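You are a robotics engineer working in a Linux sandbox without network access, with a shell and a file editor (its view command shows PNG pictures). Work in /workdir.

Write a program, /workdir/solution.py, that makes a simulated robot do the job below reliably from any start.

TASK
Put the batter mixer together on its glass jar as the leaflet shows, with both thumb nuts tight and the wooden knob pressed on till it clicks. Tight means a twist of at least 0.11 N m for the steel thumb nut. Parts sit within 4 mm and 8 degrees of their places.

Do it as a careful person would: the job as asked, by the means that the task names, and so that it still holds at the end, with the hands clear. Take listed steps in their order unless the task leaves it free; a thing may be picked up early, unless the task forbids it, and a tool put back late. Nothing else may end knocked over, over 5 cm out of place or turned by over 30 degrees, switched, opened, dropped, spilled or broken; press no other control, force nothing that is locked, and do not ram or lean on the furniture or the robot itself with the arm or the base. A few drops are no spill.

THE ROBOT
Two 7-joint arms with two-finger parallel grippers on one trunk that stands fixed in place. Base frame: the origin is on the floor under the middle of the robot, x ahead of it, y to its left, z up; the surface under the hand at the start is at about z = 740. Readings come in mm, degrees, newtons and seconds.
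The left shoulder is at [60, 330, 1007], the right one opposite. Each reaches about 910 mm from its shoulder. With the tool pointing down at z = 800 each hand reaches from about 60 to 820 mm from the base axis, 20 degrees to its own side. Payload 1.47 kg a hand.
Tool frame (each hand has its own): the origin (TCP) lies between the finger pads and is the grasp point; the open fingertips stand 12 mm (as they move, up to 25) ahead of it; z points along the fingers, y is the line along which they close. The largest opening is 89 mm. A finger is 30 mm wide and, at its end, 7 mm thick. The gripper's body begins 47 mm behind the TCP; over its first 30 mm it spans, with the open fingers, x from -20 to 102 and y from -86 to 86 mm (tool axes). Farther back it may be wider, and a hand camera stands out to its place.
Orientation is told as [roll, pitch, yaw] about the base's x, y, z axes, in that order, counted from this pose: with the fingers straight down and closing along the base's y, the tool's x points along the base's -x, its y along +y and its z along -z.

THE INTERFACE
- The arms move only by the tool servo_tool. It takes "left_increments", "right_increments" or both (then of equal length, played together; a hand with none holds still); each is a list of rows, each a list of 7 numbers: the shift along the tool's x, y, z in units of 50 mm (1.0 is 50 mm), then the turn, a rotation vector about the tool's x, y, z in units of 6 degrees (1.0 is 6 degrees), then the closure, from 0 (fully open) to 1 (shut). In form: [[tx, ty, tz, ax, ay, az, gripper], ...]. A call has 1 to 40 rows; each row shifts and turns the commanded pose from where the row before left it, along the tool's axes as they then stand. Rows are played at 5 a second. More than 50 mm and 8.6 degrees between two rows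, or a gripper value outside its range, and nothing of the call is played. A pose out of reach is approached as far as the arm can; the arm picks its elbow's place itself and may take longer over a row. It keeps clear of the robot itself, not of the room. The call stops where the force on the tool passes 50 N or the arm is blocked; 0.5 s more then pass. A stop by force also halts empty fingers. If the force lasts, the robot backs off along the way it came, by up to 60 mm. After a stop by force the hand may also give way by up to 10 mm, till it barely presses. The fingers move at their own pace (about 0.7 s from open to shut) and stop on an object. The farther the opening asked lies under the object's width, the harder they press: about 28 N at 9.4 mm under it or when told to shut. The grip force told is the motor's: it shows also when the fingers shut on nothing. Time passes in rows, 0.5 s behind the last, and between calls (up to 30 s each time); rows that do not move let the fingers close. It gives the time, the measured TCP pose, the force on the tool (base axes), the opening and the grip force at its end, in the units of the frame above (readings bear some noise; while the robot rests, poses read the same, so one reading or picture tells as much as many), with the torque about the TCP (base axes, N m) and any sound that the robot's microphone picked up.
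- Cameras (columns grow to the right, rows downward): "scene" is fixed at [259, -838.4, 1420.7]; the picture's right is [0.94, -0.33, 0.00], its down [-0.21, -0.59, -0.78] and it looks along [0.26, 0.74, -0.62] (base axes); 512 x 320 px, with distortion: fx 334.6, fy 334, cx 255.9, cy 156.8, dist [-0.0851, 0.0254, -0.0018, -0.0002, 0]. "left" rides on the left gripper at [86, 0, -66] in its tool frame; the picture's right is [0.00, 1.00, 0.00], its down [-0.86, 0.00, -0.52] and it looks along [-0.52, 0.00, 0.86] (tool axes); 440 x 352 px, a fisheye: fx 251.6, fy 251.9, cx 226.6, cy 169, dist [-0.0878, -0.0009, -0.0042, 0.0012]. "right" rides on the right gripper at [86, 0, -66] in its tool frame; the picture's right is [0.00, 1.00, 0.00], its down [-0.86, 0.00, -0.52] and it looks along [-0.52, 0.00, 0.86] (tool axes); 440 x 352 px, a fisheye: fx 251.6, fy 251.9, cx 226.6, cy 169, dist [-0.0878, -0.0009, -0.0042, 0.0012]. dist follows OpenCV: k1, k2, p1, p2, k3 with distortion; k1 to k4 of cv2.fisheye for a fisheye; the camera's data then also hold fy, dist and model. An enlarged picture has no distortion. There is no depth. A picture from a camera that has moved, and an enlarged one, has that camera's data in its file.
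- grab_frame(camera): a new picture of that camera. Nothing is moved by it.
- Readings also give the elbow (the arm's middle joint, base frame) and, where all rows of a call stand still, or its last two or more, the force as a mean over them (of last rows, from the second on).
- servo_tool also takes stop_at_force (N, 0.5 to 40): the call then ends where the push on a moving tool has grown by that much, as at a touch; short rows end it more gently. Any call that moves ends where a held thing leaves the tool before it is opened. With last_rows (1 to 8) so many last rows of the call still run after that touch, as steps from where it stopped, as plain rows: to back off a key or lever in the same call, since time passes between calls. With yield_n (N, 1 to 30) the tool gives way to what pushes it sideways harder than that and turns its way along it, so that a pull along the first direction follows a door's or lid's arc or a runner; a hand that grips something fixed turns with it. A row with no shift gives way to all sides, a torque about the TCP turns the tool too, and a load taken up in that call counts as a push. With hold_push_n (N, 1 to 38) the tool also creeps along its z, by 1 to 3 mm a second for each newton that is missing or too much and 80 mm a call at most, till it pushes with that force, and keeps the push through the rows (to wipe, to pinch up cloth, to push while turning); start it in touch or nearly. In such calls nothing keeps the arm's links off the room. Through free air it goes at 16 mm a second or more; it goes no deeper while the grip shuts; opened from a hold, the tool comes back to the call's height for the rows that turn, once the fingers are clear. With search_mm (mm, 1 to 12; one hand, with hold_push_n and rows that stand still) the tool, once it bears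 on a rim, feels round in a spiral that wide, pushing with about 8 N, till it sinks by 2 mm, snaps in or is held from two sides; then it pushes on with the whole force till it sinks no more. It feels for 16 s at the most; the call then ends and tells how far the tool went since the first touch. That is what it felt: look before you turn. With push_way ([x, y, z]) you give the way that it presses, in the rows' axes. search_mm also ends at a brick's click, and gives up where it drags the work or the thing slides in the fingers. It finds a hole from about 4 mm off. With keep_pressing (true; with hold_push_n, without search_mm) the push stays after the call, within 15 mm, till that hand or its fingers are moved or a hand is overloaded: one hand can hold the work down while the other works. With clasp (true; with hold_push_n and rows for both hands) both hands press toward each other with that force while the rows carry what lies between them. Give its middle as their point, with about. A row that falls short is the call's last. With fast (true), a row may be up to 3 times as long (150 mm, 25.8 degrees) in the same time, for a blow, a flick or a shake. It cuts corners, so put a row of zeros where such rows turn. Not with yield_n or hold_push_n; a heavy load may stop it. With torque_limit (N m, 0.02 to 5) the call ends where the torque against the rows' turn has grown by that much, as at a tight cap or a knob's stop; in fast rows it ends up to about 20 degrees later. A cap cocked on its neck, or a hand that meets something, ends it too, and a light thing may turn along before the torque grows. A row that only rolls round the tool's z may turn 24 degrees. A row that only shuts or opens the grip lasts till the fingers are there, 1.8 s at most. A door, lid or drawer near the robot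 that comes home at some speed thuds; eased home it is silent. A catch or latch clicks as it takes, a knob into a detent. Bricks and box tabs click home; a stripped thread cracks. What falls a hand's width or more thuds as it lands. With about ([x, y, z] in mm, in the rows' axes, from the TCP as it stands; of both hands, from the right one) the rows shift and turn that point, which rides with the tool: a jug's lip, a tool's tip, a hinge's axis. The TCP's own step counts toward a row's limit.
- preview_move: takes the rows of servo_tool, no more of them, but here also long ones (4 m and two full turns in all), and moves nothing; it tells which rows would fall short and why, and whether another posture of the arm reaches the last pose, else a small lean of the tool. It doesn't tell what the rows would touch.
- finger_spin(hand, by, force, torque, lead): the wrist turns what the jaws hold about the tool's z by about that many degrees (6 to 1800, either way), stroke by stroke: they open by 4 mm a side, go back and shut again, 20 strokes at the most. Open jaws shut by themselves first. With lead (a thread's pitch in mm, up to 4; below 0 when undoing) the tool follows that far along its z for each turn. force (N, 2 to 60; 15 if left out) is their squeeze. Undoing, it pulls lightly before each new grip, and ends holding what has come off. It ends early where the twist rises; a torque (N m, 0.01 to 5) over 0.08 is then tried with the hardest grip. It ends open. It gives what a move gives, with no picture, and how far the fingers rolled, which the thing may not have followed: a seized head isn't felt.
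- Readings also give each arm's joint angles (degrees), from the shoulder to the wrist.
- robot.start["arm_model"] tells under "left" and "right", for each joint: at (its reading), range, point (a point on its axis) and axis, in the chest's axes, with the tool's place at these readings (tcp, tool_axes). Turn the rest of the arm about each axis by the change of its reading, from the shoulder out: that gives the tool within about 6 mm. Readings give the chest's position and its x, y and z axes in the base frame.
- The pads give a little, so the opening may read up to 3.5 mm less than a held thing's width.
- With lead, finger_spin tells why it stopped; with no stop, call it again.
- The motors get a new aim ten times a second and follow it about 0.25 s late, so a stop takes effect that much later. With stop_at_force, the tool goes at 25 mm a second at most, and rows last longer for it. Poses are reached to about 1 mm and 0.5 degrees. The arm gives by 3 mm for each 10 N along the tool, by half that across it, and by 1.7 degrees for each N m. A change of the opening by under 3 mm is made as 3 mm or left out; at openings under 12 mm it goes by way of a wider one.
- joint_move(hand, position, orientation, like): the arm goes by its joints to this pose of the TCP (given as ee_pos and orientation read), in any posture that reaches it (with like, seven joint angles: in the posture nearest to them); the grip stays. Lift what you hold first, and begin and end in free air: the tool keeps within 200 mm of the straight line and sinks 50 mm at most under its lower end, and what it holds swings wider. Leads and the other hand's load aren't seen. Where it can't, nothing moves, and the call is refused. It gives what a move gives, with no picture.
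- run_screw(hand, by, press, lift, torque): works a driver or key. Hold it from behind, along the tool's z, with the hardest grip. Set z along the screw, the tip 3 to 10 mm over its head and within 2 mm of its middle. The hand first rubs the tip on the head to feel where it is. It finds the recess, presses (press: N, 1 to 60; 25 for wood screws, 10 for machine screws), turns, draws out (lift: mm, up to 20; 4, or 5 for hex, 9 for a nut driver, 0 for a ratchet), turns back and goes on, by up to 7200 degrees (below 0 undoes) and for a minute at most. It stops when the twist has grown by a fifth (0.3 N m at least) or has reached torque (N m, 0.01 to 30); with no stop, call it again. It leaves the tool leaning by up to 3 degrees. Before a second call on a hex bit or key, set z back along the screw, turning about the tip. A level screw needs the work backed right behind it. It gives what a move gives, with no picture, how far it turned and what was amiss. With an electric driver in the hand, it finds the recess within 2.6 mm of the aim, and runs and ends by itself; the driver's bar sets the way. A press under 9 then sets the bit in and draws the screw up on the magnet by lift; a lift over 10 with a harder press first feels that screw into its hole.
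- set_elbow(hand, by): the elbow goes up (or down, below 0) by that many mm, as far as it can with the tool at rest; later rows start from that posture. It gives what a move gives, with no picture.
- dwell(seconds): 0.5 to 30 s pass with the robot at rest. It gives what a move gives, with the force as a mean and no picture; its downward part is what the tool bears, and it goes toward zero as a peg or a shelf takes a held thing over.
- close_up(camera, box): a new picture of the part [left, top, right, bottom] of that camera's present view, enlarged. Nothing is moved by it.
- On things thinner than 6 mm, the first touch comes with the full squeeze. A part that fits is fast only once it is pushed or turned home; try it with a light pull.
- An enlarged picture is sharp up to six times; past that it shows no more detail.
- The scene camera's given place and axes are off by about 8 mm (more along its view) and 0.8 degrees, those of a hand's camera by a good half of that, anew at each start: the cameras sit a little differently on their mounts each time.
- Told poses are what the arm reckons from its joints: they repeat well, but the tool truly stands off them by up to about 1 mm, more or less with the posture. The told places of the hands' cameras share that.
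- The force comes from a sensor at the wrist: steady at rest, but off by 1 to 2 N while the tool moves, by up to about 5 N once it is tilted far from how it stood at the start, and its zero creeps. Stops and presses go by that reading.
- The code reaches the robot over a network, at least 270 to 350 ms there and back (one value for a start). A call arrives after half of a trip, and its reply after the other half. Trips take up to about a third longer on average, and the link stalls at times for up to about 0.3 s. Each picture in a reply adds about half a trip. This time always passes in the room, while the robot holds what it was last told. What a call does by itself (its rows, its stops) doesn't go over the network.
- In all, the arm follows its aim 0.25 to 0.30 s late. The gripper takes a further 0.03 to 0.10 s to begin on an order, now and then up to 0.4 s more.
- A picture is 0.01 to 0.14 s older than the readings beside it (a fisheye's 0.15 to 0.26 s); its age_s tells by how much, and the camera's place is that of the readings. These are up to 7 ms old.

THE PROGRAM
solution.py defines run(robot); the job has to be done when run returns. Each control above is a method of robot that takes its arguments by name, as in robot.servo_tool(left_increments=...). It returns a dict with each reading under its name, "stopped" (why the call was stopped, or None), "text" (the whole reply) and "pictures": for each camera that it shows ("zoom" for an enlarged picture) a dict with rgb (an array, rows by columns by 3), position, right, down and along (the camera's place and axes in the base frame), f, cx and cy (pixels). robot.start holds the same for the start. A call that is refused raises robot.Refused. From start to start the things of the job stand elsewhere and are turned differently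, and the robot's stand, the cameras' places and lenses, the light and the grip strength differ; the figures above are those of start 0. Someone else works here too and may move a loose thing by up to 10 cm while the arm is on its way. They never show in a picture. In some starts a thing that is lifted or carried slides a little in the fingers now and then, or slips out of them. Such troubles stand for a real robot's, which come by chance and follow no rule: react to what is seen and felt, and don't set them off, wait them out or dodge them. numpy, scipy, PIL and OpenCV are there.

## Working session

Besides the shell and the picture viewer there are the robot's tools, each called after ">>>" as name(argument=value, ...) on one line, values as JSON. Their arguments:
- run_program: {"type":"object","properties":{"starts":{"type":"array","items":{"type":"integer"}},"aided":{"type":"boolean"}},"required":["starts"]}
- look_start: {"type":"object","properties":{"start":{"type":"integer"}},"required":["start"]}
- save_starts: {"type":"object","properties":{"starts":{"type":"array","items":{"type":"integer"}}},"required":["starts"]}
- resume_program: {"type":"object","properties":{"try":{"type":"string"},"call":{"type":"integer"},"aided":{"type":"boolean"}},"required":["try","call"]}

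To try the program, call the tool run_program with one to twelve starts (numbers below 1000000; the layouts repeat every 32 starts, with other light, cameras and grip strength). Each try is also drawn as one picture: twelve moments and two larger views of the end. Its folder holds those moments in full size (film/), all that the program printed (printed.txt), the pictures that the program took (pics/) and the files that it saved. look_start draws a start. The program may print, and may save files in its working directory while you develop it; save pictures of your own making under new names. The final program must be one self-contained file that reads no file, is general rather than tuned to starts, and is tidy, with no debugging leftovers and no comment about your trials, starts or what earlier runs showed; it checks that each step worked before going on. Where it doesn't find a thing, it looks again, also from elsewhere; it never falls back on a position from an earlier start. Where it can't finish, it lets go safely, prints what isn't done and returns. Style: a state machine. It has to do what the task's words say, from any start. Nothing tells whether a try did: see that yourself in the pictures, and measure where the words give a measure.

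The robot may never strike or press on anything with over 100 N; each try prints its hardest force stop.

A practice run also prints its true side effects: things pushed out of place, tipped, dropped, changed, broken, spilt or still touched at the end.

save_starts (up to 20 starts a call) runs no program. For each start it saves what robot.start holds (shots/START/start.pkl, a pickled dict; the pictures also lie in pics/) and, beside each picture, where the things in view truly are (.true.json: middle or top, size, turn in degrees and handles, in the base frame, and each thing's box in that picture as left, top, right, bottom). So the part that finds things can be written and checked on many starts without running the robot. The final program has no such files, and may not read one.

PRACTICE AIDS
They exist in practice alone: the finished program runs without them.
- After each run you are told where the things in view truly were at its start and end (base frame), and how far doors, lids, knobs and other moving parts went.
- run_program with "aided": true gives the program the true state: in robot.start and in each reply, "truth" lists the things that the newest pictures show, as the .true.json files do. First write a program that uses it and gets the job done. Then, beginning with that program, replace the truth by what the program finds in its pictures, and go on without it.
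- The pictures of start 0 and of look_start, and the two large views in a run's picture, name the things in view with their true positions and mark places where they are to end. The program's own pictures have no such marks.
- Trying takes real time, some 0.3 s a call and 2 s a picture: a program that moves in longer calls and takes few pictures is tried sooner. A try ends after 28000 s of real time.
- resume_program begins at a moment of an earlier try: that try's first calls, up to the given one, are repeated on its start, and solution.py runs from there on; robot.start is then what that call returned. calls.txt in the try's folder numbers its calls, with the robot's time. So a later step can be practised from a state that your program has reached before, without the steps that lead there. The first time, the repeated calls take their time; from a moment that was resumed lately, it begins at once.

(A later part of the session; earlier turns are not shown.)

>>> run_program(starts=[1,2,3,7,8,9], aided=true)

```text
start 1: the program ran to its end; ended at 2182 s after 1007 calls; force stops 0; side effects: none; picture: runs/049_start1/film.png
truly, at the start (base frame, mm): wire beater middle [586.0, 463.0, 756.0], turned -147.0 degrees; wire beater middle [382.0, 263.0, 771.0], turned -121.0 degrees; cream gear plate middle [349.0, 413.0, 775.0], turned 108.0 degrees; small brass gear middle [268.0, -56.0, 758.0], turned -175.0 degrees; small brass gear middle [528.0, 129.0, 758.0], turned -176.0 degrees; large red gear middle [392.0, -258.0, 779.0], turned 102.0 degrees; green bridge middle [420.0, -80.0, 764.0], turned -90.0 degrees; green crank middle [244.0, 213.0, 767.0], turned -10.0 degrees; steel thumb nut middle [268.0, -230.0, 759.0], turned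 125.0 degrees; steel thumb nut middle [490.0, -196.0, 759.0], turned -45.0 degrees; wooden crank knob middle [339.0, -61.0, 764.0], turned 21.0 degrees; glass mixer jar middle [415.0, 120.0, 807.0], turned -90.0 degrees; oak parts board middle [395.0, 120.0, 754.0], turned -90.0 degrees; leaflet middle [740.0, 30.0, 873.0], turned -74.0 degrees
truly, at the end (base frame, mm): wire beater middle [399.0, 146.0, 823.0], turned -92.0 degrees; wire beater middle [399.0, 94.0, 823.0], turned 177.0 degrees; cream gear plate middle [416.0, 121.0, 879.0], turned -90.0 degrees; small brass gear middle [400.0, 95.0, 874.0], turned 87.0 degrees; small brass gear middle [400.0, 147.0, 874.0], turned -90.0 degrees; large red gear middle [425.0, 121.0, 895.0], turned 90.0 degrees; green bridge middle [425.0, 121.0, 885.0], turned -90.0 degrees; green crank middle [402.0, 121.0, 921.0], turned 180.0 degrees; steel thumb nut middle [425.0, 71.0, 902.0], turned 119.0 degrees; steel thumb nut middle [425.0, 171.0, 902.0], turned -60.0 degrees; wooden crank knob middle [378.0, 120.0, 937.0], turned -11.0 degrees; pot stand frame middle [505.0, -715.0, 749.0], turned -90.0 degrees; dark slat middle [605.0, -685.0, 749.0], turned -88.0 degrees; dark slat middle [649.0, -685.0, 749.0], turned -91.0 degrees
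beater 1: in place
beater 2: the beater slipped out of the fingers
beater 2: in place
plate: in place
brass gear 1: the brass gear slipped out of the fingers
brass gear 1: in place
brass gear 2: the brass gear slipped out of the fingers
brass gear 2: in place
red gear: the red gear slipped out of the fingers
red gear: in place
bridge: in place
crank: the crank slipped out of the fingers
crank: in place
knob: in place
The mixer is put together.

start 2: the program ran to its end; ended at 2653 s after 1260 calls; force stops 0; side effects: none; picture: runs/049_start2/film.png
truly, at the start (base frame, mm): wire beater middle [512.0, 404.0, 771.0], turned 54.0 degrees; wire beater middle [591.0, 258.0, 755.0], turned 17.0 degrees; cream gear plate middle [346.0, 392.0, 775.0], turned -154.0 degrees; small brass gear middle [284.0, -166.0, 758.0], turned 88.0 degrees; small brass gear middle [505.0, 81.0, 758.0], turned 164.0 degrees; large red gear middle [495.0, -286.0, 779.0], turned 33.0 degrees; green bridge middle [420.0, -130.0, 764.0], turned -90.0 degrees; green crank middle [224.0, -67.0, 767.0], turned 18.0 degrees; steel thumb nut middle [232.0, -265.0, 759.0], turned -59.0 degrees; steel thumb nut middle [343.0, -284.0, 759.0], turned 91.0 degrees; wooden crank knob middle [599.0, -250.0, 752.0], turned 45.0 degrees; glass mixer jar middle [415.0, 70.0, 807.0], turned -90.0 degrees; oak parts board middle [395.0, 70.0, 754.0], turned -90.0 degrees; leaflet middle [727.0, -31.0, 873.0], turned -88.0 degrees
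truly, at the end (base frame, mm): wire beater middle [400.0, 96.0, 823.0], turned -89.0 degrees; wire beater middle [400.0, 44.0, 823.0], turned 91.0 degrees; cream gear plate middle [417.0, 70.0, 879.0], turned -90.0 degrees; small brass gear middle [401.0, 96.0, 874.0], turned -178.0 degrees; small brass gear middle [401.0, 44.0, 874.0], turned -89.0 degrees; large red gear middle [426.0, 69.0, 895.0], turned -92.0 degrees; green bridge middle [426.0, 70.0, 885.0], turned -90.0 degrees; green crank middle [403.0, 70.0, 921.0], turned 178.0 degrees; steel thumb nut middle [426.0, 20.0, 902.0], turned -120.0 degrees; steel thumb nut middle [426.0, 120.0, 902.0], turned 155.0 degrees; wooden crank knob middle [379.0, 70.0, 937.0], turned -2.0 degrees; pot stand frame middle [505.0, -765.0, 749.0], turned -90.0 degrees; dark slat middle [605.0, -735.0, 749.0], turned -88.0 degrees
beater 1: the beater slipped out of the fingers
beater 1: in place
beater 2: the beater slipped out of the fingers
beater 2: in place
plate: in place
brass gear 1: in place
brass gear 2: the brass gear slipped out of the fingers
brass gear 2: in place
red gear: the red gear slipped out of the fingers
red gear: in place
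bridge: the bridge is not where it seemed to be
bridge: the bridge slipped out of the fingers
bridge: in place
thumb nut 1: the thumb nut slipped out of the fingers
crank: the crank slipped out of the fingers
crank: in place
knob: the knob slipped out of the fingers
knob: in place
The mixer is put together.

start 3: the program ran to its end; ended at 3608 s after 1788 calls; force stops 0; side effects: none; picture: runs/049_start3/film.png
truly, at the start (base frame, mm): wire beater middle [551.0, 256.0, 771.0], turned -16.0 degrees; wire beater middle [444.0, 245.0, 771.0], turned 128.0 degrees; cream gear plate middle [484.0, 446.0, 775.0], turned 26.0 degrees; small brass gear middle [329.0, -115.0, 758.0], turned 162.0 degrees; small brass gear middle [477.0, -69.0, 758.0], turned -179.0 degrees; large red gear middle [540.0, -170.0, 779.0], turned -105.0 degrees; green bridge middle [420.0, -80.0, 764.0], turned -90.0 degrees; green crank middle [302.0, -48.0, 767.0], turned 21.0 degrees; steel thumb nut middle [297.0, -168.0, 759.0], turned -32.0 degrees; steel thumb nut middle [362.0, -254.0, 759.0], turned 32.0 degrees; wooden crank knob middle [196.0, -45.0, 752.0], turned -156.0 degrees; glass mixer jar middle [415.0, 120.0, 807.0], turned -90.0 degrees; leaflet middle [733.0, 40.0, 873.0], turned -95.0 degrees; oak parts board middle [395.0, 120.0, 754.0], turned -90.0 degrees
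truly, at the end (base frame, mm): wire beater middle [399.0, 146.0, 823.0], turned -180.0 degrees; wire beater middle [399.0, 94.0, 823.0], turned 177.0 degrees; cream gear plate middle [415.0, 120.0, 879.0], turned -90.0 degrees; small brass gear middle [399.0, 147.0, 874.0], turned -179.0 degrees; small brass gear middle [399.0, 94.0, 874.0], turned 88.0 degrees; large red gear middle [424.0, 120.0, 895.0], turned -2.0 degrees; green bridge middle [424.0, 120.0, 885.0], turned -90.0 degrees; green crank middle [396.0, 123.0, 906.0], turned 174.0 degrees; steel thumb nut middle [424.0, 70.0, 902.0], turned 0.0 degrees; steel thumb nut middle [424.0, 170.0, 902.0], turned 180.0 degrees; wooden crank knob middle [290.0, 59.0, 764.0], turned 136.0 degrees; pot stand frame middle [505.0, -715.0, 749.0], turned -90.0 degrees; dark slat middle [605.0, -685.0, 749.0], turned -88.0 degrees; dark slat middle [649.0, -685.0, 749.0], turned -91.0 degrees
beater 1: in place
beater 2: the beater slipped out of the fingers
beater 2: in place
plate: in place
brass gear 1: in place
brass gear 2: the brass gear slipped out of the fingers
brass gear 2: no grasp reaches the brass gear
brass gear 2: in place
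red gear: the red gear slipped out of the fingers
red gear: in place
bridge: the bridge is not where it seemed to be
bridge: the bridge slipped out of the fingers
bridge: in place
thumb nut 1: the thumb nut slipped out of the fingers
thumb nut 2: the thumb nut has shifted
crank: the crank slipped out of the fingers
crank: the crank slipped out of the fingers
crank: the crank is not where it seemed to be
crank: the crank is not where it seemed to be
crank: the crank is not where it seemed to be
crank: the crank is not where it seemed to be
crank: no crank was found
crank: no crank was found
crank: no crank was found
crank: no crank was found
crank: no crank was found
Not done: crank, knob

start 7: the program ran to its end; ended at 2794 s after 1218 calls; force stops 0; side effects: none; picture: runs/049_start7/film.png
truly, at the start (base frame, mm): wire beater middle [539.0, 330.0, 771.0], turned 28.0 degrees; wire beater middle [710.0, 403.0, 755.0], turned 168.0 degrees; cream gear plate middle [377.0, 218.0, 775.0], turned 169.0 degrees; small brass gear middle [326.0, -171.0, 758.0], turned -93.0 degrees; small brass gear middle [658.0, 159.0, 758.0], turned 51.0 degrees; large red gear middle [470.0, -285.0, 779.0], turned 100.0 degrees; green bridge middle [520.0, -130.0, 764.0], turned -90.0 degrees; green crank middle [353.0, 94.0, 767.0], turned -123.0 degrees; steel thumb nut middle [395.0, -254.0, 759.0], turned -164.0 degrees; steel thumb nut middle [396.0, -328.0, 759.0], turned -174.0 degrees; wooden crank knob middle [386.0, -70.0, 764.0], turned -145.0 degrees; glass mixer jar middle [515.0, 70.0, 807.0], turned -90.0 degrees; oak parts board middle [495.0, 70.0, 754.0], turned -90.0 degrees
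truly, at the end (base frame, mm): wire beater middle [500.0, 97.0, 823.0], turned 91.0 degrees; wire beater middle [500.0, 45.0, 823.0], turned -99.0 degrees; cream gear plate middle [517.0, 71.0, 879.0], turned -89.0 degrees; small brass gear middle [500.0, 45.0, 874.0], turned 83.0 degrees; small brass gear middle [500.0, 97.0, 874.0], turned -90.0 degrees; large red gear middle [526.0, 72.0, 895.0], turned 180.0 degrees; green bridge middle [526.0, 71.0, 885.0], turned 91.0 degrees; green crank middle [502.0, 72.0, 921.0], turned 180.0 degrees; steel thumb nut middle [526.0, 21.0, 896.0], turned 91.0 degrees; steel thumb nut middle [525.0, 122.0, 896.0], turned 62.0 degrees; wooden crank knob middle [479.0, 72.0, 937.0], turned -31.0 degrees
beater 1: in place
beater 2: in place
plate: in place
brass gear 1: the brass gear slipped out of the fingers
brass gear 1: in place
brass gear 2: the brass gear slipped out of the fingers
brass gear 2: in place
red gear: in place
bridge: in place
thumb nut 1: the thumb nut slipped out of the fingers
thumb nut 2: the thumb nut slipped out of the fingers
thumb nut 2: the thumb nut had to be laid down once more
thumb nut 2: the thumb nut had to be laid down once more
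thumb nut 2: the thumb nut had to be laid down once more
thumb nut 2: the thumb nut had to be laid down once more
thumb nut 2: the thumb nut had to be laid down once more
thumb nut 2: the thumb nut had to be laid down once more
thumb nut 2: no free way for the left arm
thumb nut 2: the thumb nut had to be laid down once more
thumb nut 2: the thumb nut had to be laid down once more
crank: in place
knob: in place
The mixer is put together.

start 8: the program ran to its end; ended at 1685 s after 680 calls; force stops 0; side effects: none; picture: runs/049_start8/film.png
truly, at the start (base frame, mm): wire beater middle [359.0, 275.0, 771.0], turned -83.0 degrees; wire beater middle [647.0, 150.0, 755.0], turned -17.0 degrees; cream gear plate middle [447.0, 162.0, 775.0], turned -175.0 degrees; small brass gear middle [608.0, -367.0, 758.0], turned 148.0 degrees; small brass gear middle [263.0, -145.0, 746.0], turned 99.0 degrees; large red gear middle [467.0, -403.0, 779.0], turned 82.0 degrees; green bridge middle [470.0, -230.0, 764.0], turned -90.0 degrees; green crank middle [330.0, -22.0, 767.0], turned -87.0 degrees; steel thumb nut middle [565.0, -395.0, 759.0], turned 91.0 degrees; steel thumb nut middle [279.0, -359.0, 759.0], turned -52.0 degrees; wooden crank knob middle [573.0, -229.0, 764.0], turned -152.0 degrees; glass mixer jar middle [465.0, -30.0, 807.0], turned -90.0 degrees; oak parts board middle [445.0, -30.0, 754.0], turned -90.0 degrees
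truly, at the end (base frame, mm): wire beater middle [449.0, -55.0, 823.0], turned 90.0 degrees; wire beater middle [449.0, -3.0, 823.0], turned 179.0 degrees; cream gear plate middle [466.0, -29.0, 879.0], turned -92.0 degrees; small brass gear middle [608.0, -367.0, 758.0], turned 148.0 degrees; small brass gear middle [263.0, -145.0, 746.0], turned 99.0 degrees; large red gear middle [467.0, -403.0, 779.0], turned 82.0 degrees; green bridge middle [470.0, -230.0, 764.0], turned -90.0 degrees; green crank middle [330.0, -22.0, 767.0], turned -87.0 degrees; steel thumb nut middle [565.0, -395.0, 759.0], turned 91.0 degrees; steel thumb nut middle [279.0, -359.0, 759.0], turned -52.0 degrees; wooden crank knob middle [573.0, -229.0, 764.0], turned -152.0 degrees
beater 1: in place
beater 2: the beater slipped out of the fingers
beater 2: in place
plate: the plate slipped out of the fingers
plate: the jar is not where it was
plate: the jar is not where it seemed to be
plate: the jar is not where it seemed to be
plate: the jar is not where it seemed to be
plate: the jar is not where it seemed to be
plate: the jar is not where it seemed to be
plate: the jar is not where it seemed to be
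plate: the jar is not where it seemed to be
plate: the jar is not where it seemed to be
plate: the jar is not where it seemed to be
Not done: plate, brass gear 1, brass gear 2, red gear, bridge, thumb nut 1, thumb nut 2, crank, knob

start 9: the program ran to its end; ended at 1790 s after 689 calls; force stops 0; side effects: none; picture: runs/049_start9/film.png
truly, at the start (base frame, mm): wire beater middle [551.0, 164.0, 767.0], turned 161.0 degrees; wire beater middle [474.0, 313.0, 773.0], turned 37.0 degrees; cream gear plate middle [332.0, 349.0, 775.0], turned -105.0 degrees; small brass gear middle [524.0, 73.0, 758.0], turned -62.0 degrees; small brass gear middle [365.0, -188.0, 758.0], turned 108.0 degrees; large red gear middle [359.0, -258.0, 779.0], turned -14.0 degrees; green bridge middle [420.0, -180.0, 764.0], turned -90.0 degrees; green crank middle [238.0, 75.0, 767.0], turned -37.0 degrees; steel thumb nut middle [416.0, -333.0, 759.0], turned 165.0 degrees; steel thumb nut middle [250.0, -324.0, 759.0], turned -146.0 degrees; wooden crank knob middle [613.0, -290.0, 752.0], turned -140.0 degrees; glass mixer jar middle [415.0, 20.0, 807.0], turned -90.0 degrees; oak parts board middle [395.0, 20.0, 754.0], turned -90.0 degrees; leaflet middle [734.0, -35.0, 873.0], turned -99.0 degrees
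truly, at the end (base frame, mm): wire beater middle [400.0, -6.0, 823.0], turned 0.0 degrees; wire beater middle [402.0, 47.0, 823.0], turned 179.0 degrees; cream gear plate middle [417.0, 20.0, 883.0], turned -92.0 degrees; small brass gear middle [524.0, 73.0, 758.0], turned -62.0 degrees; small brass gear middle [365.0, -188.0, 758.0], turned 108.0 degrees; large red gear middle [359.0, -258.0, 779.0], turned -14.0 degrees; green bridge middle [420.0, -180.0, 764.0], turned -90.0 degrees; green crank middle [238.0, 75.0, 767.0], turned -37.0 degrees; steel thumb nut middle [416.0, -333.0, 759.0], turned 165.0 degrees; steel thumb nut middle [250.0, -324.0, 759.0], turned -146.0 degrees; wooden crank knob middle [613.0, -290.0, 752.0], turned -140.0 degrees; pot stand frame middle [505.0, -815.0, 749.0], turned -90.0 degrees
beater 1: in place
beater 2: the beater slipped out of the fingers
beater 2: in place
plate: the plate slipped out of the fingers
plate: the jar is not where it was
plate: the jar is not where it seemed to be
plate: the jar is not where it seemed to be
plate: the jar is not where it seemed to be
plate: the jar is not where it seemed to be
plate: the jar is not where it seemed to be
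plate: the jar is not where it seemed to be
plate: the jar is not where it seemed to be
plate: the jar is not where it seemed to be
plate: the jar is not where it seemed to be
Not done: plate, brass gear 1, brass gear 2, red gear, bridge, thumb nut 1, thumb nut 2, crank, knob
```

```bash
cd /workdir; for s in 1 2 3 7 8 9; do echo "--- $s"; awk '/DROP/{print} /: retrieve/{r=1;next} /^== /{if(r){print "      ->",$5,$6,$7,$8}; r=0} r&&/fit.*(scrut|identify|genexpr)/{n++; if($0~/a=0\.[4-9]/) print "     ",$2,$4,$5,$6,$7,$8,$9,$10,$11,$12,$13,$14,$15}' runs/049_start$s/log.txt | cut -c1-190 | awk '!seen[$0]++' | grep -v -E 'genexpr.*(nut|knob)' | head -42; done
```

```text
--- 1
   DROP beater 2 from +45 seat [398.44  93.15 823.24] jar [414.61 119.02] [([399.0, 146.0, 823.0], 0), ([396.0, 93.0, 823.0], 3)]
      <genexpr> standing beater a=0.53 core [396.74 92.02 824.53] tilt 1.8 yaw -93.0 d
      <genexpr> standing beater a=0.55 core [396.47 91.9 824.07] tilt 2.0 yaw -3.3 d
      <genexpr> standing beater a=0.46 core [397.28 92.31 822.49] tilt 1.3 yaw 87.6 d
      <genexpr> standing beater a=0.54 core [396.49 91.9 823.97] tilt 1.9 yaw 176.9 d
      -> beater 2: check 
   DROP brass gear 1 from +32 seat [399.28 145.34 874.38] jar [414.6 119.5] [([268.0, -56.0, 758.0], 0), ([399.0, 146.0, 874.0], 0)]
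      <genexpr> brass gear a=0.78 core [399.06 145.28 874.01] tilt 0.1 yaw -89.8 d
      <genexpr> brass gear a=0.78 core [399.06 145.28 874.01] tilt 0.1 yaw 90.2 d
      -> brass gear 1: check
   DROP brass gear 2 from +9 seat [399.    93.19 874.41] jar [414.54 119.63] [([400.0, 93.0, 874.0], 0), ([399.0, 146.0, 874.0], 0)]
      <genexpr> brass gear a=0.76 core [400.04 92.76 874.38] tilt 0.9 yaw 86.5 d
      <genexpr> brass gear a=0.76 core [400.04 92.76 874.38] tilt 0.9 yaw -93.5 d
      -> brass gear 2: check
   DROP red gear from +44 seat [424.61 119.23 877.3 ] jar [414.38 119.52] [([416.0, 120.0, 879.0], 0), ([400.0, 93.0, 874.0], 0), ([399.0, 146.0, 874.0], 0), ([530.0, -23.0, 779.0], 0)]
      -> red gear: choose 
   DROP crank from +33 seat [402.25 121.73 915.54] jar [414.93 121.84] [([402.0, 123.0, 925.0], 5), ([339.0, -61.0, 764.0], 80)]
      <genexpr> crank a=0.73 core [402.28 122.78 919.05] tilt 4.6 yaw 177.9 d [-1.21
      identify crank a=0.75 core [402.36 122.78 919.28] tilt 4.7 yaw 177.8  
      scrutinise crank a=0.72 core [402.08 122.94 919.25] tilt 4.8 yaw 177.8  
      -> crank: plan  
--- 2
   DROP beater 1 from +17 seat [399.79  95.2  822.86] jar [415.68  69.15] [([399.0, 96.0, 823.0], 0), ([591.0, 258.0, 755.0], 92)]
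      <genexpr> standing beater a=0.66 core [399.91 94.92 823.1 ] tilt 0.1 yaw -88.8
      <genexpr> standing beater a=0.66 core [399.91 94.93 823.07] tilt 0.1 yaw 1.2 d
      <genexpr> standing beater a=0.66 core [399.91 94.92 823.1 ] tilt 0.1 yaw 91.2
      <genexpr> standing beater a=0.66 core [399.91 94.92 823.1 ] tilt 0.1 yaw -178.8
      -> beater 1: check 
   DROP beater 2 from +22 seat [399.91  43.41 823.1 ] jar [415.88  69.45] [([399.0, 96.0, 823.0], 0), ([399.0, 44.0, 823.0], 0)]
      <genexpr> standing beater a=0.56 core [399.9 42.91 823.17] tilt 0.1 yaw -88.0 d
      <genexpr> standing beater a=0.56 core [399.9 42.91 823.17] tilt 0.1 yaw 2.0 d
      <genexpr> standing beater a=0.56 core [399.9 42.91 823.17] tilt 0.1 yaw 92.0 d
      <genexpr> standing beater a=0.56 core [399.9 42.91 823.17] tilt 0.1 yaw -178.0 d
      -> beater 2: check 
   DROP brass gear 2 from +24 seat [399.63  44.68 874.19] jar [415.38  71.06] [([400.0, 96.0, 874.0], 0), ([399.0, 43.0, 874.0], 0)]
      <genexpr> brass gear a=0.75 core [400.05 44.39 874.43] tilt 0.5 yaw -88.2 d
      <genexpr> brass gear a=0.75 core [400.05 44.39 874.43] tilt 0.5 yaw 91.8 d
      -> brass gear 2: check
   DROP red gear from +24 seat [425.33  68.57 876.54] jar [415.67  69.21] [([415.0, 70.0, 879.0], 0), ([400.0, 96.0, 874.0], 0), ([399.0, 43.0, 874.0], 0), ([424.0, 69.0, 895.0], 0)]
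      <genexpr> red gear a=0.73 core [425.25 68.23 876.18] tilt 0.0 yaw -90.9 d
      <genexpr> red gear a=0.73 core [425.25 68.23 876.18] tilt 0.0 yaw -0.9 d
      <genexpr> red gear a=0.73 core [425.25 68.23 876.18] tilt 0.0 yaw 89.1 d
      <genexpr> red gear a=0.73 core [425.25 68.23 876.18] tilt 0.0 yaw 179.1 d
      -> red gear: check 
   DROP bridge from +23 seat [424.99  70.5  885.27] jar [415.41  70.99] [([424.0, 69.0, 885.0], 0)]
      <genexpr> bridge a=0.71 core [424.73 69.91 884.61] tilt 0.2 yaw -89.8 d [
      <genexpr> bridge a=0.71 core [424.73 69.91 884.61] tilt 0.2 yaw 90.2 d [-0.69
      -> bridge: check  
   DROP thumb nut 1 from +14 seat [425.42 120.84 896.87] jar [415.62  71.42] [([232.0, -265.0, 759.0], 0), ([425.0, 119.0, 902.0], 0)]
      -> thumb nut 1: check
   DROP crank from +11 seat [402.5   70.5  915.16] jar [415.82  71.29] [([401.0, 68.0, 927.0], 8), ([599.0, -250.0, 752.0], 80)]
      <genexpr> crank a=0.52 core [401.73 69.92 920.24] tilt 6.1 yaw 179.9 d [0.8
      identify crank a=0.77 core [401.96 70.08 921.39] tilt 7.6 yaw -179.5  
      scrutinise crank a=0.41 core [421.14 41.33 878.86] tilt 19.4 yaw -92.2  
      scrutinise crank a=0.49 core [423.28 98.8 878.79] tilt 10.8 yaw 89.7  
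      -> crank: plan  
   DROP knob from +38 seat [378.56  70.17 940.09] jar [415.56  71.26] [([285.0, -46.0, 764.0], 80)]
      identify knob a=0.46 core [419.37 72.25 885.49] tilt 21.2 yaw 0.9  
      identify stand a=0.46 core [426.62 122.27 904.26] tilt 1.2 yaw -10.1  
      -> knob: choose  
--- 3
   DROP beater 2 from +39 seat [399.63  93.87 823.76] jar [415.85 119.78] [([399.0, 146.0, 823.0], 0), ([399.0, 92.0, 823.0], 2)]
      <genexpr> standing beater a=0.43 core [399.09 91.92 822.89] tilt 1.0 yaw -92.4 d
      <genexpr> standing beater a=0.47 core [399.14 91.49 822.79] tilt 1.4 yaw -2.5 d
      <genexpr> standing beater a=0.45 core [399.1 91.74 822.59] tilt 1.2 yaw 87.4 d
      <genexpr> standing beater a=0.45 core [399.1 91.74 822.59] tilt 1.2 yaw 177.4 d
      -> beater 2: check 
   DROP red gear from +8 seat [425.34 119.84 877.21] jar [416.2  121.04] [([415.0, 120.0, 879.0], 0), ([400.0, 147.0, 874.0], 0), ([399.0, 95.0, 874.0], 0), ([425.0, 120.0, 895.0], 0)]
      <genexpr> red gear a=0.69 core [425.23 119.73 877. ] tilt 0.0 yaw -92.3
      <genexpr> red gear a=0.69 core [425.23 119.73 877. ] tilt 0.0 yaw -2.3
      <genexpr> red gear a=0.69 core [425.23 119.73 877. ] tilt 0.0 yaw 87.7
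      <genexpr> red gear a=0.69 core [425.23 119.73 877. ] tilt 0.0 yaw 177.7
      -> red gear: check 
   DROP bridge from +32 seat [424.57 120.63 885.27] jar [415.42 121.78] [([424.0, 120.0, 885.0], 0)]
      <genexpr> bridge a=0.62 core [424.58 120.25 884.47] tilt 0.4 yaw -90.3 d [
      <genexpr> bridge a=0.62 core [424.58 120.25 884.47] tilt 0.4 yaw 89.7 d [-0.44
      -> bridge: check  
   DROP thumb nut 1 from +34 seat [424.78 170.71 897.35] jar [415.37 121.95] [([297.0, -168.0, 759.0], 0), ([424.0, 170.0, 902.0], 0)]
      identify thumb nut a=0.74 core [424.36 170.92 903.56] tilt 0.1 yaw -140.5 
      identify thumb nut a=0.52 core [425.04 171.64 902.46] tilt 0.8 yaw -140.4 
      identify thumb nut a=0.74 core [424.39 170.91 903.58] tilt 0.2 yaw 129.5 
      -> thumb nut 1: plan
   DROP crank from +40 seat [401.91 120.45 915.24] jar [415.77 120.78] [([396.0, 123.0, 906.0], 64), ([290.0, 59.0, 764.0], 81)]
      scrutinise crank a=0.41 core [421.59 142.22 882.64] tilt 5.3 yaw 89.2  
      scrutinise crank a=0.41 core [423.18 130.43 865.46] tilt 15.3 yaw 136.4  
      -> crank: choose  
      scrutinise crank a=0.52 core [420.85 92.61 881.77] tilt 9.7 yaw -90.5  
      scrutinise crank a=0.49 core [418.46 145.15 878.57] tilt 30.4 yaw 89.1  
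      scrutinise crank a=0.50 core [418.22 145.02 878.54] tilt 31.4 yaw 89.1  
      scrutinise crank a=0.50 core [426.87 92.24 886.18] tilt 10.7 yaw -90.7  
      identify crank a=0.46 core [427.15 92.37 885.15] tilt 3.9 yaw -90.7  
      scrutinise crank a=0.49 core [426.51 92.92 887.75] tilt 16.9 yaw -90.6  
      identify crank a=0.49 core [426.57 93.56 887.51] tilt 13.3 yaw -90.7  
      scrutinise crank a=0.45 core [419.47 88.7 879.34] tilt 17.7 yaw -90.0  
      scrutinise crank a=0.41 core [427.54 146.28 885.46] tilt 14.1 yaw -88.4  
      scrutinise crank a=0.51 core [418.93 92.98 880.64] tilt 21.5 yaw -90.5  
      identify crank a=0.46 core [425.63 147.12 875.96] tilt 0.8 yaw -89.1  
      scrutinise crank a=0.48 core [418.74 144.98 879.73] tilt 26.6 yaw 89.0  
      scrutinise crank a=0.42 core [419.3 133.64 861.1 ] tilt 4.7 yaw 148.4 
      identify crank a=0.41 core [423.39 89.32 880.58] tilt 7.6 yaw -85.9  
      scrutinise crank a=0.49 core [418.66 93.03 879.44] tilt 23.8 yaw -90.3  
      scrutinise crank a=0.47 core [400.56 124.24 859.85] tilt 5.2 yaw 95.2  
      scrutinise crank a=0.52 core [419.02 93.12 880.34] tilt 21.4 yaw -90.5  
--- 7
   DROP brass gear 1 from +42 seat [498.28  95.71 874.76] jar [513.87  69.47] [([326.0, -171.0, 758.0], 0), ([498.0, 96.0, 874.0], 0)]
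      <genexpr> brass gear a=0.78 core [498.41 95.96 874.45] tilt 0.0 yaw 88.9 d
      <genexpr> brass gear a=0.78 core [498.41 95.96 874.45] tilt 0.0 yaw -91.1 d
      -> brass gear 1: check
   DROP brass gear 2 from +29 seat [498.32  43.61 874.71] jar [514.15  69.35] [([498.0, 44.0, 874.0], 0), ([498.0, 96.0, 874.0], 0)]
      <genexpr> brass gear a=0.74 core [497.52 43.96 874.2 ] tilt 0.8 yaw 4.0
      <genexpr> brass gear a=0.42 core [497.92 44.11 874.74] tilt 0.3 yaw 83.9 d
      <genexpr> brass gear a=0.74 core [497.52 43.96 874.2 ] tilt 0.8 yaw -176.0
      <genexpr> brass gear a=0.42 core [497.92 44.11 874.74] tilt 0.3 yaw -96.1 d
      -> brass gear 2: check
   DROP thumb nut 1 from +21 seat [523.62 120.28 896.64] jar [514.3   70.31] [([395.0, -254.0, 759.0], 0), ([533.0, 90.0, 896.0], 180)]
      identify thumb nut a=0.66 core [533.28 89.63 892.97] tilt 0.3 yaw -97.5 
      identify thumb nut a=0.45 core [526.71 88.2 870.73] tilt 22.1 yaw -8.0 
      scrutinise thumb nut a=0.42 core [528.64 86.95 867.11] tilt 9.9 yaw -4.5 
      scrutinise thumb nut a=0.41 core [523.06 120.78 881.52] tilt 3.4 yaw -89.1 
      -> thumb nut 1: plan
   DROP thumb nut 2 from +45 seat [524.18  19.93 897.69] jar [514.65  70.1 ] [([628.0, 51.0, 766.0], 90), ([523.0, 121.0, 896.0], 180)]
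      scrutinise thumb nut a=0.60 core [531.63 74.23 874.11] tilt 70.3 yaw -157.4 
      scrutinise thumb nut a=0.61 core [523.45 120.39 893.45] tilt 0.1 yaw -179.8 
      identify thumb nut a=0.63 core [523.48 120.34 893.43] tilt 0.1 yaw 0.3 
      -> thumb nut 2: choose
--- 8
   DROP beater 2 from +40 seat [448.47 -55.79 822.21] jar [464.44 -29.76] [([449.0, -53.0, 823.0], 3), ([449.0, -4.0, 823.0], 0)]
      identify standing beater a=0.40 core [448.48 -52.07 821.54] tilt 1.9 yaw 0.2 
      identify standing beater a=0.53 core [450.08 -3.02 818.24] tilt 0.3 yaw -0.7 
      identify standing beater a=0.57 core [448.99 -3.4 821.71] tilt 0.2 yaw -0.4 
      identify standing beater a=0.43 core [450.21 -51.78 818.63] tilt 7.4 yaw 92.6 
      -> beater 2: plan 
   DROP plate from +42 seat [463.76 -28.89 868.01] jar [463.91 -28.79] [([466.0, -29.0, 879.0], 0)]
      -> plate: survey  
      -> plate: finish  
--- 9
   DROP beater 2 from +30 seat [398.6  -4.2 824. ] jar [414.73  21.79] [([401.0, -5.0, 823.0], 2), ([401.0, 47.0, 823.0], 2)]
      identify standing beater a=0.50 core [400.45 -3.95 824.03] tilt 1.8 yaw 83.6 
      identify standing beater a=0.52 core [399.91 49.08 823.25] tilt 2.0 yaw -0.4 
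      identify standing beater a=0.55 core [399.83 49. 823.86] tilt 1.6 yaw -0.6 
      -> beater 2: plan 
   DROP plate from +18 seat [414.71  20.23 867.5 ] jar [414.56  20.6 ] [([417.0, 20.0, 883.0], 4)]
      -> plate: survey  
      -> plate: finish  
```

```bash
cd /workdir && ls && wc -l src/* && cat build.sh
```

```text
build.sh
dev
pics
runs
shots
solution.py
src
start0
    14 src/00_head.py
    90 src/10_geometry.py
   106 src/20_shape.py
   159 src/25_parts.py
   329 src/30_vision.py
   166 src/35_survey.py
    88 src/40_kin.py
    57 src/42_hand.py
   156 src/43_world.py
   368 src/45_arm.py
   214 src/60_grasp.py
   725 src/70_job.py
  2472 total
#!/bin/bash
# ./build.sh '{"stop":"plate"}'  -> dev build;  ./build.sh final -> clean build
cd /workdir
if [ "$1" = final ]; then cat src/*.py > solution.py; else (cat src/*.py; echo "CFG = ${1:-{\}}"; cat dev/debug.py) > solution.py; fi
python3 -m py_compile solution.py && rm -rf __pycache__ && wc -l solution.py
```

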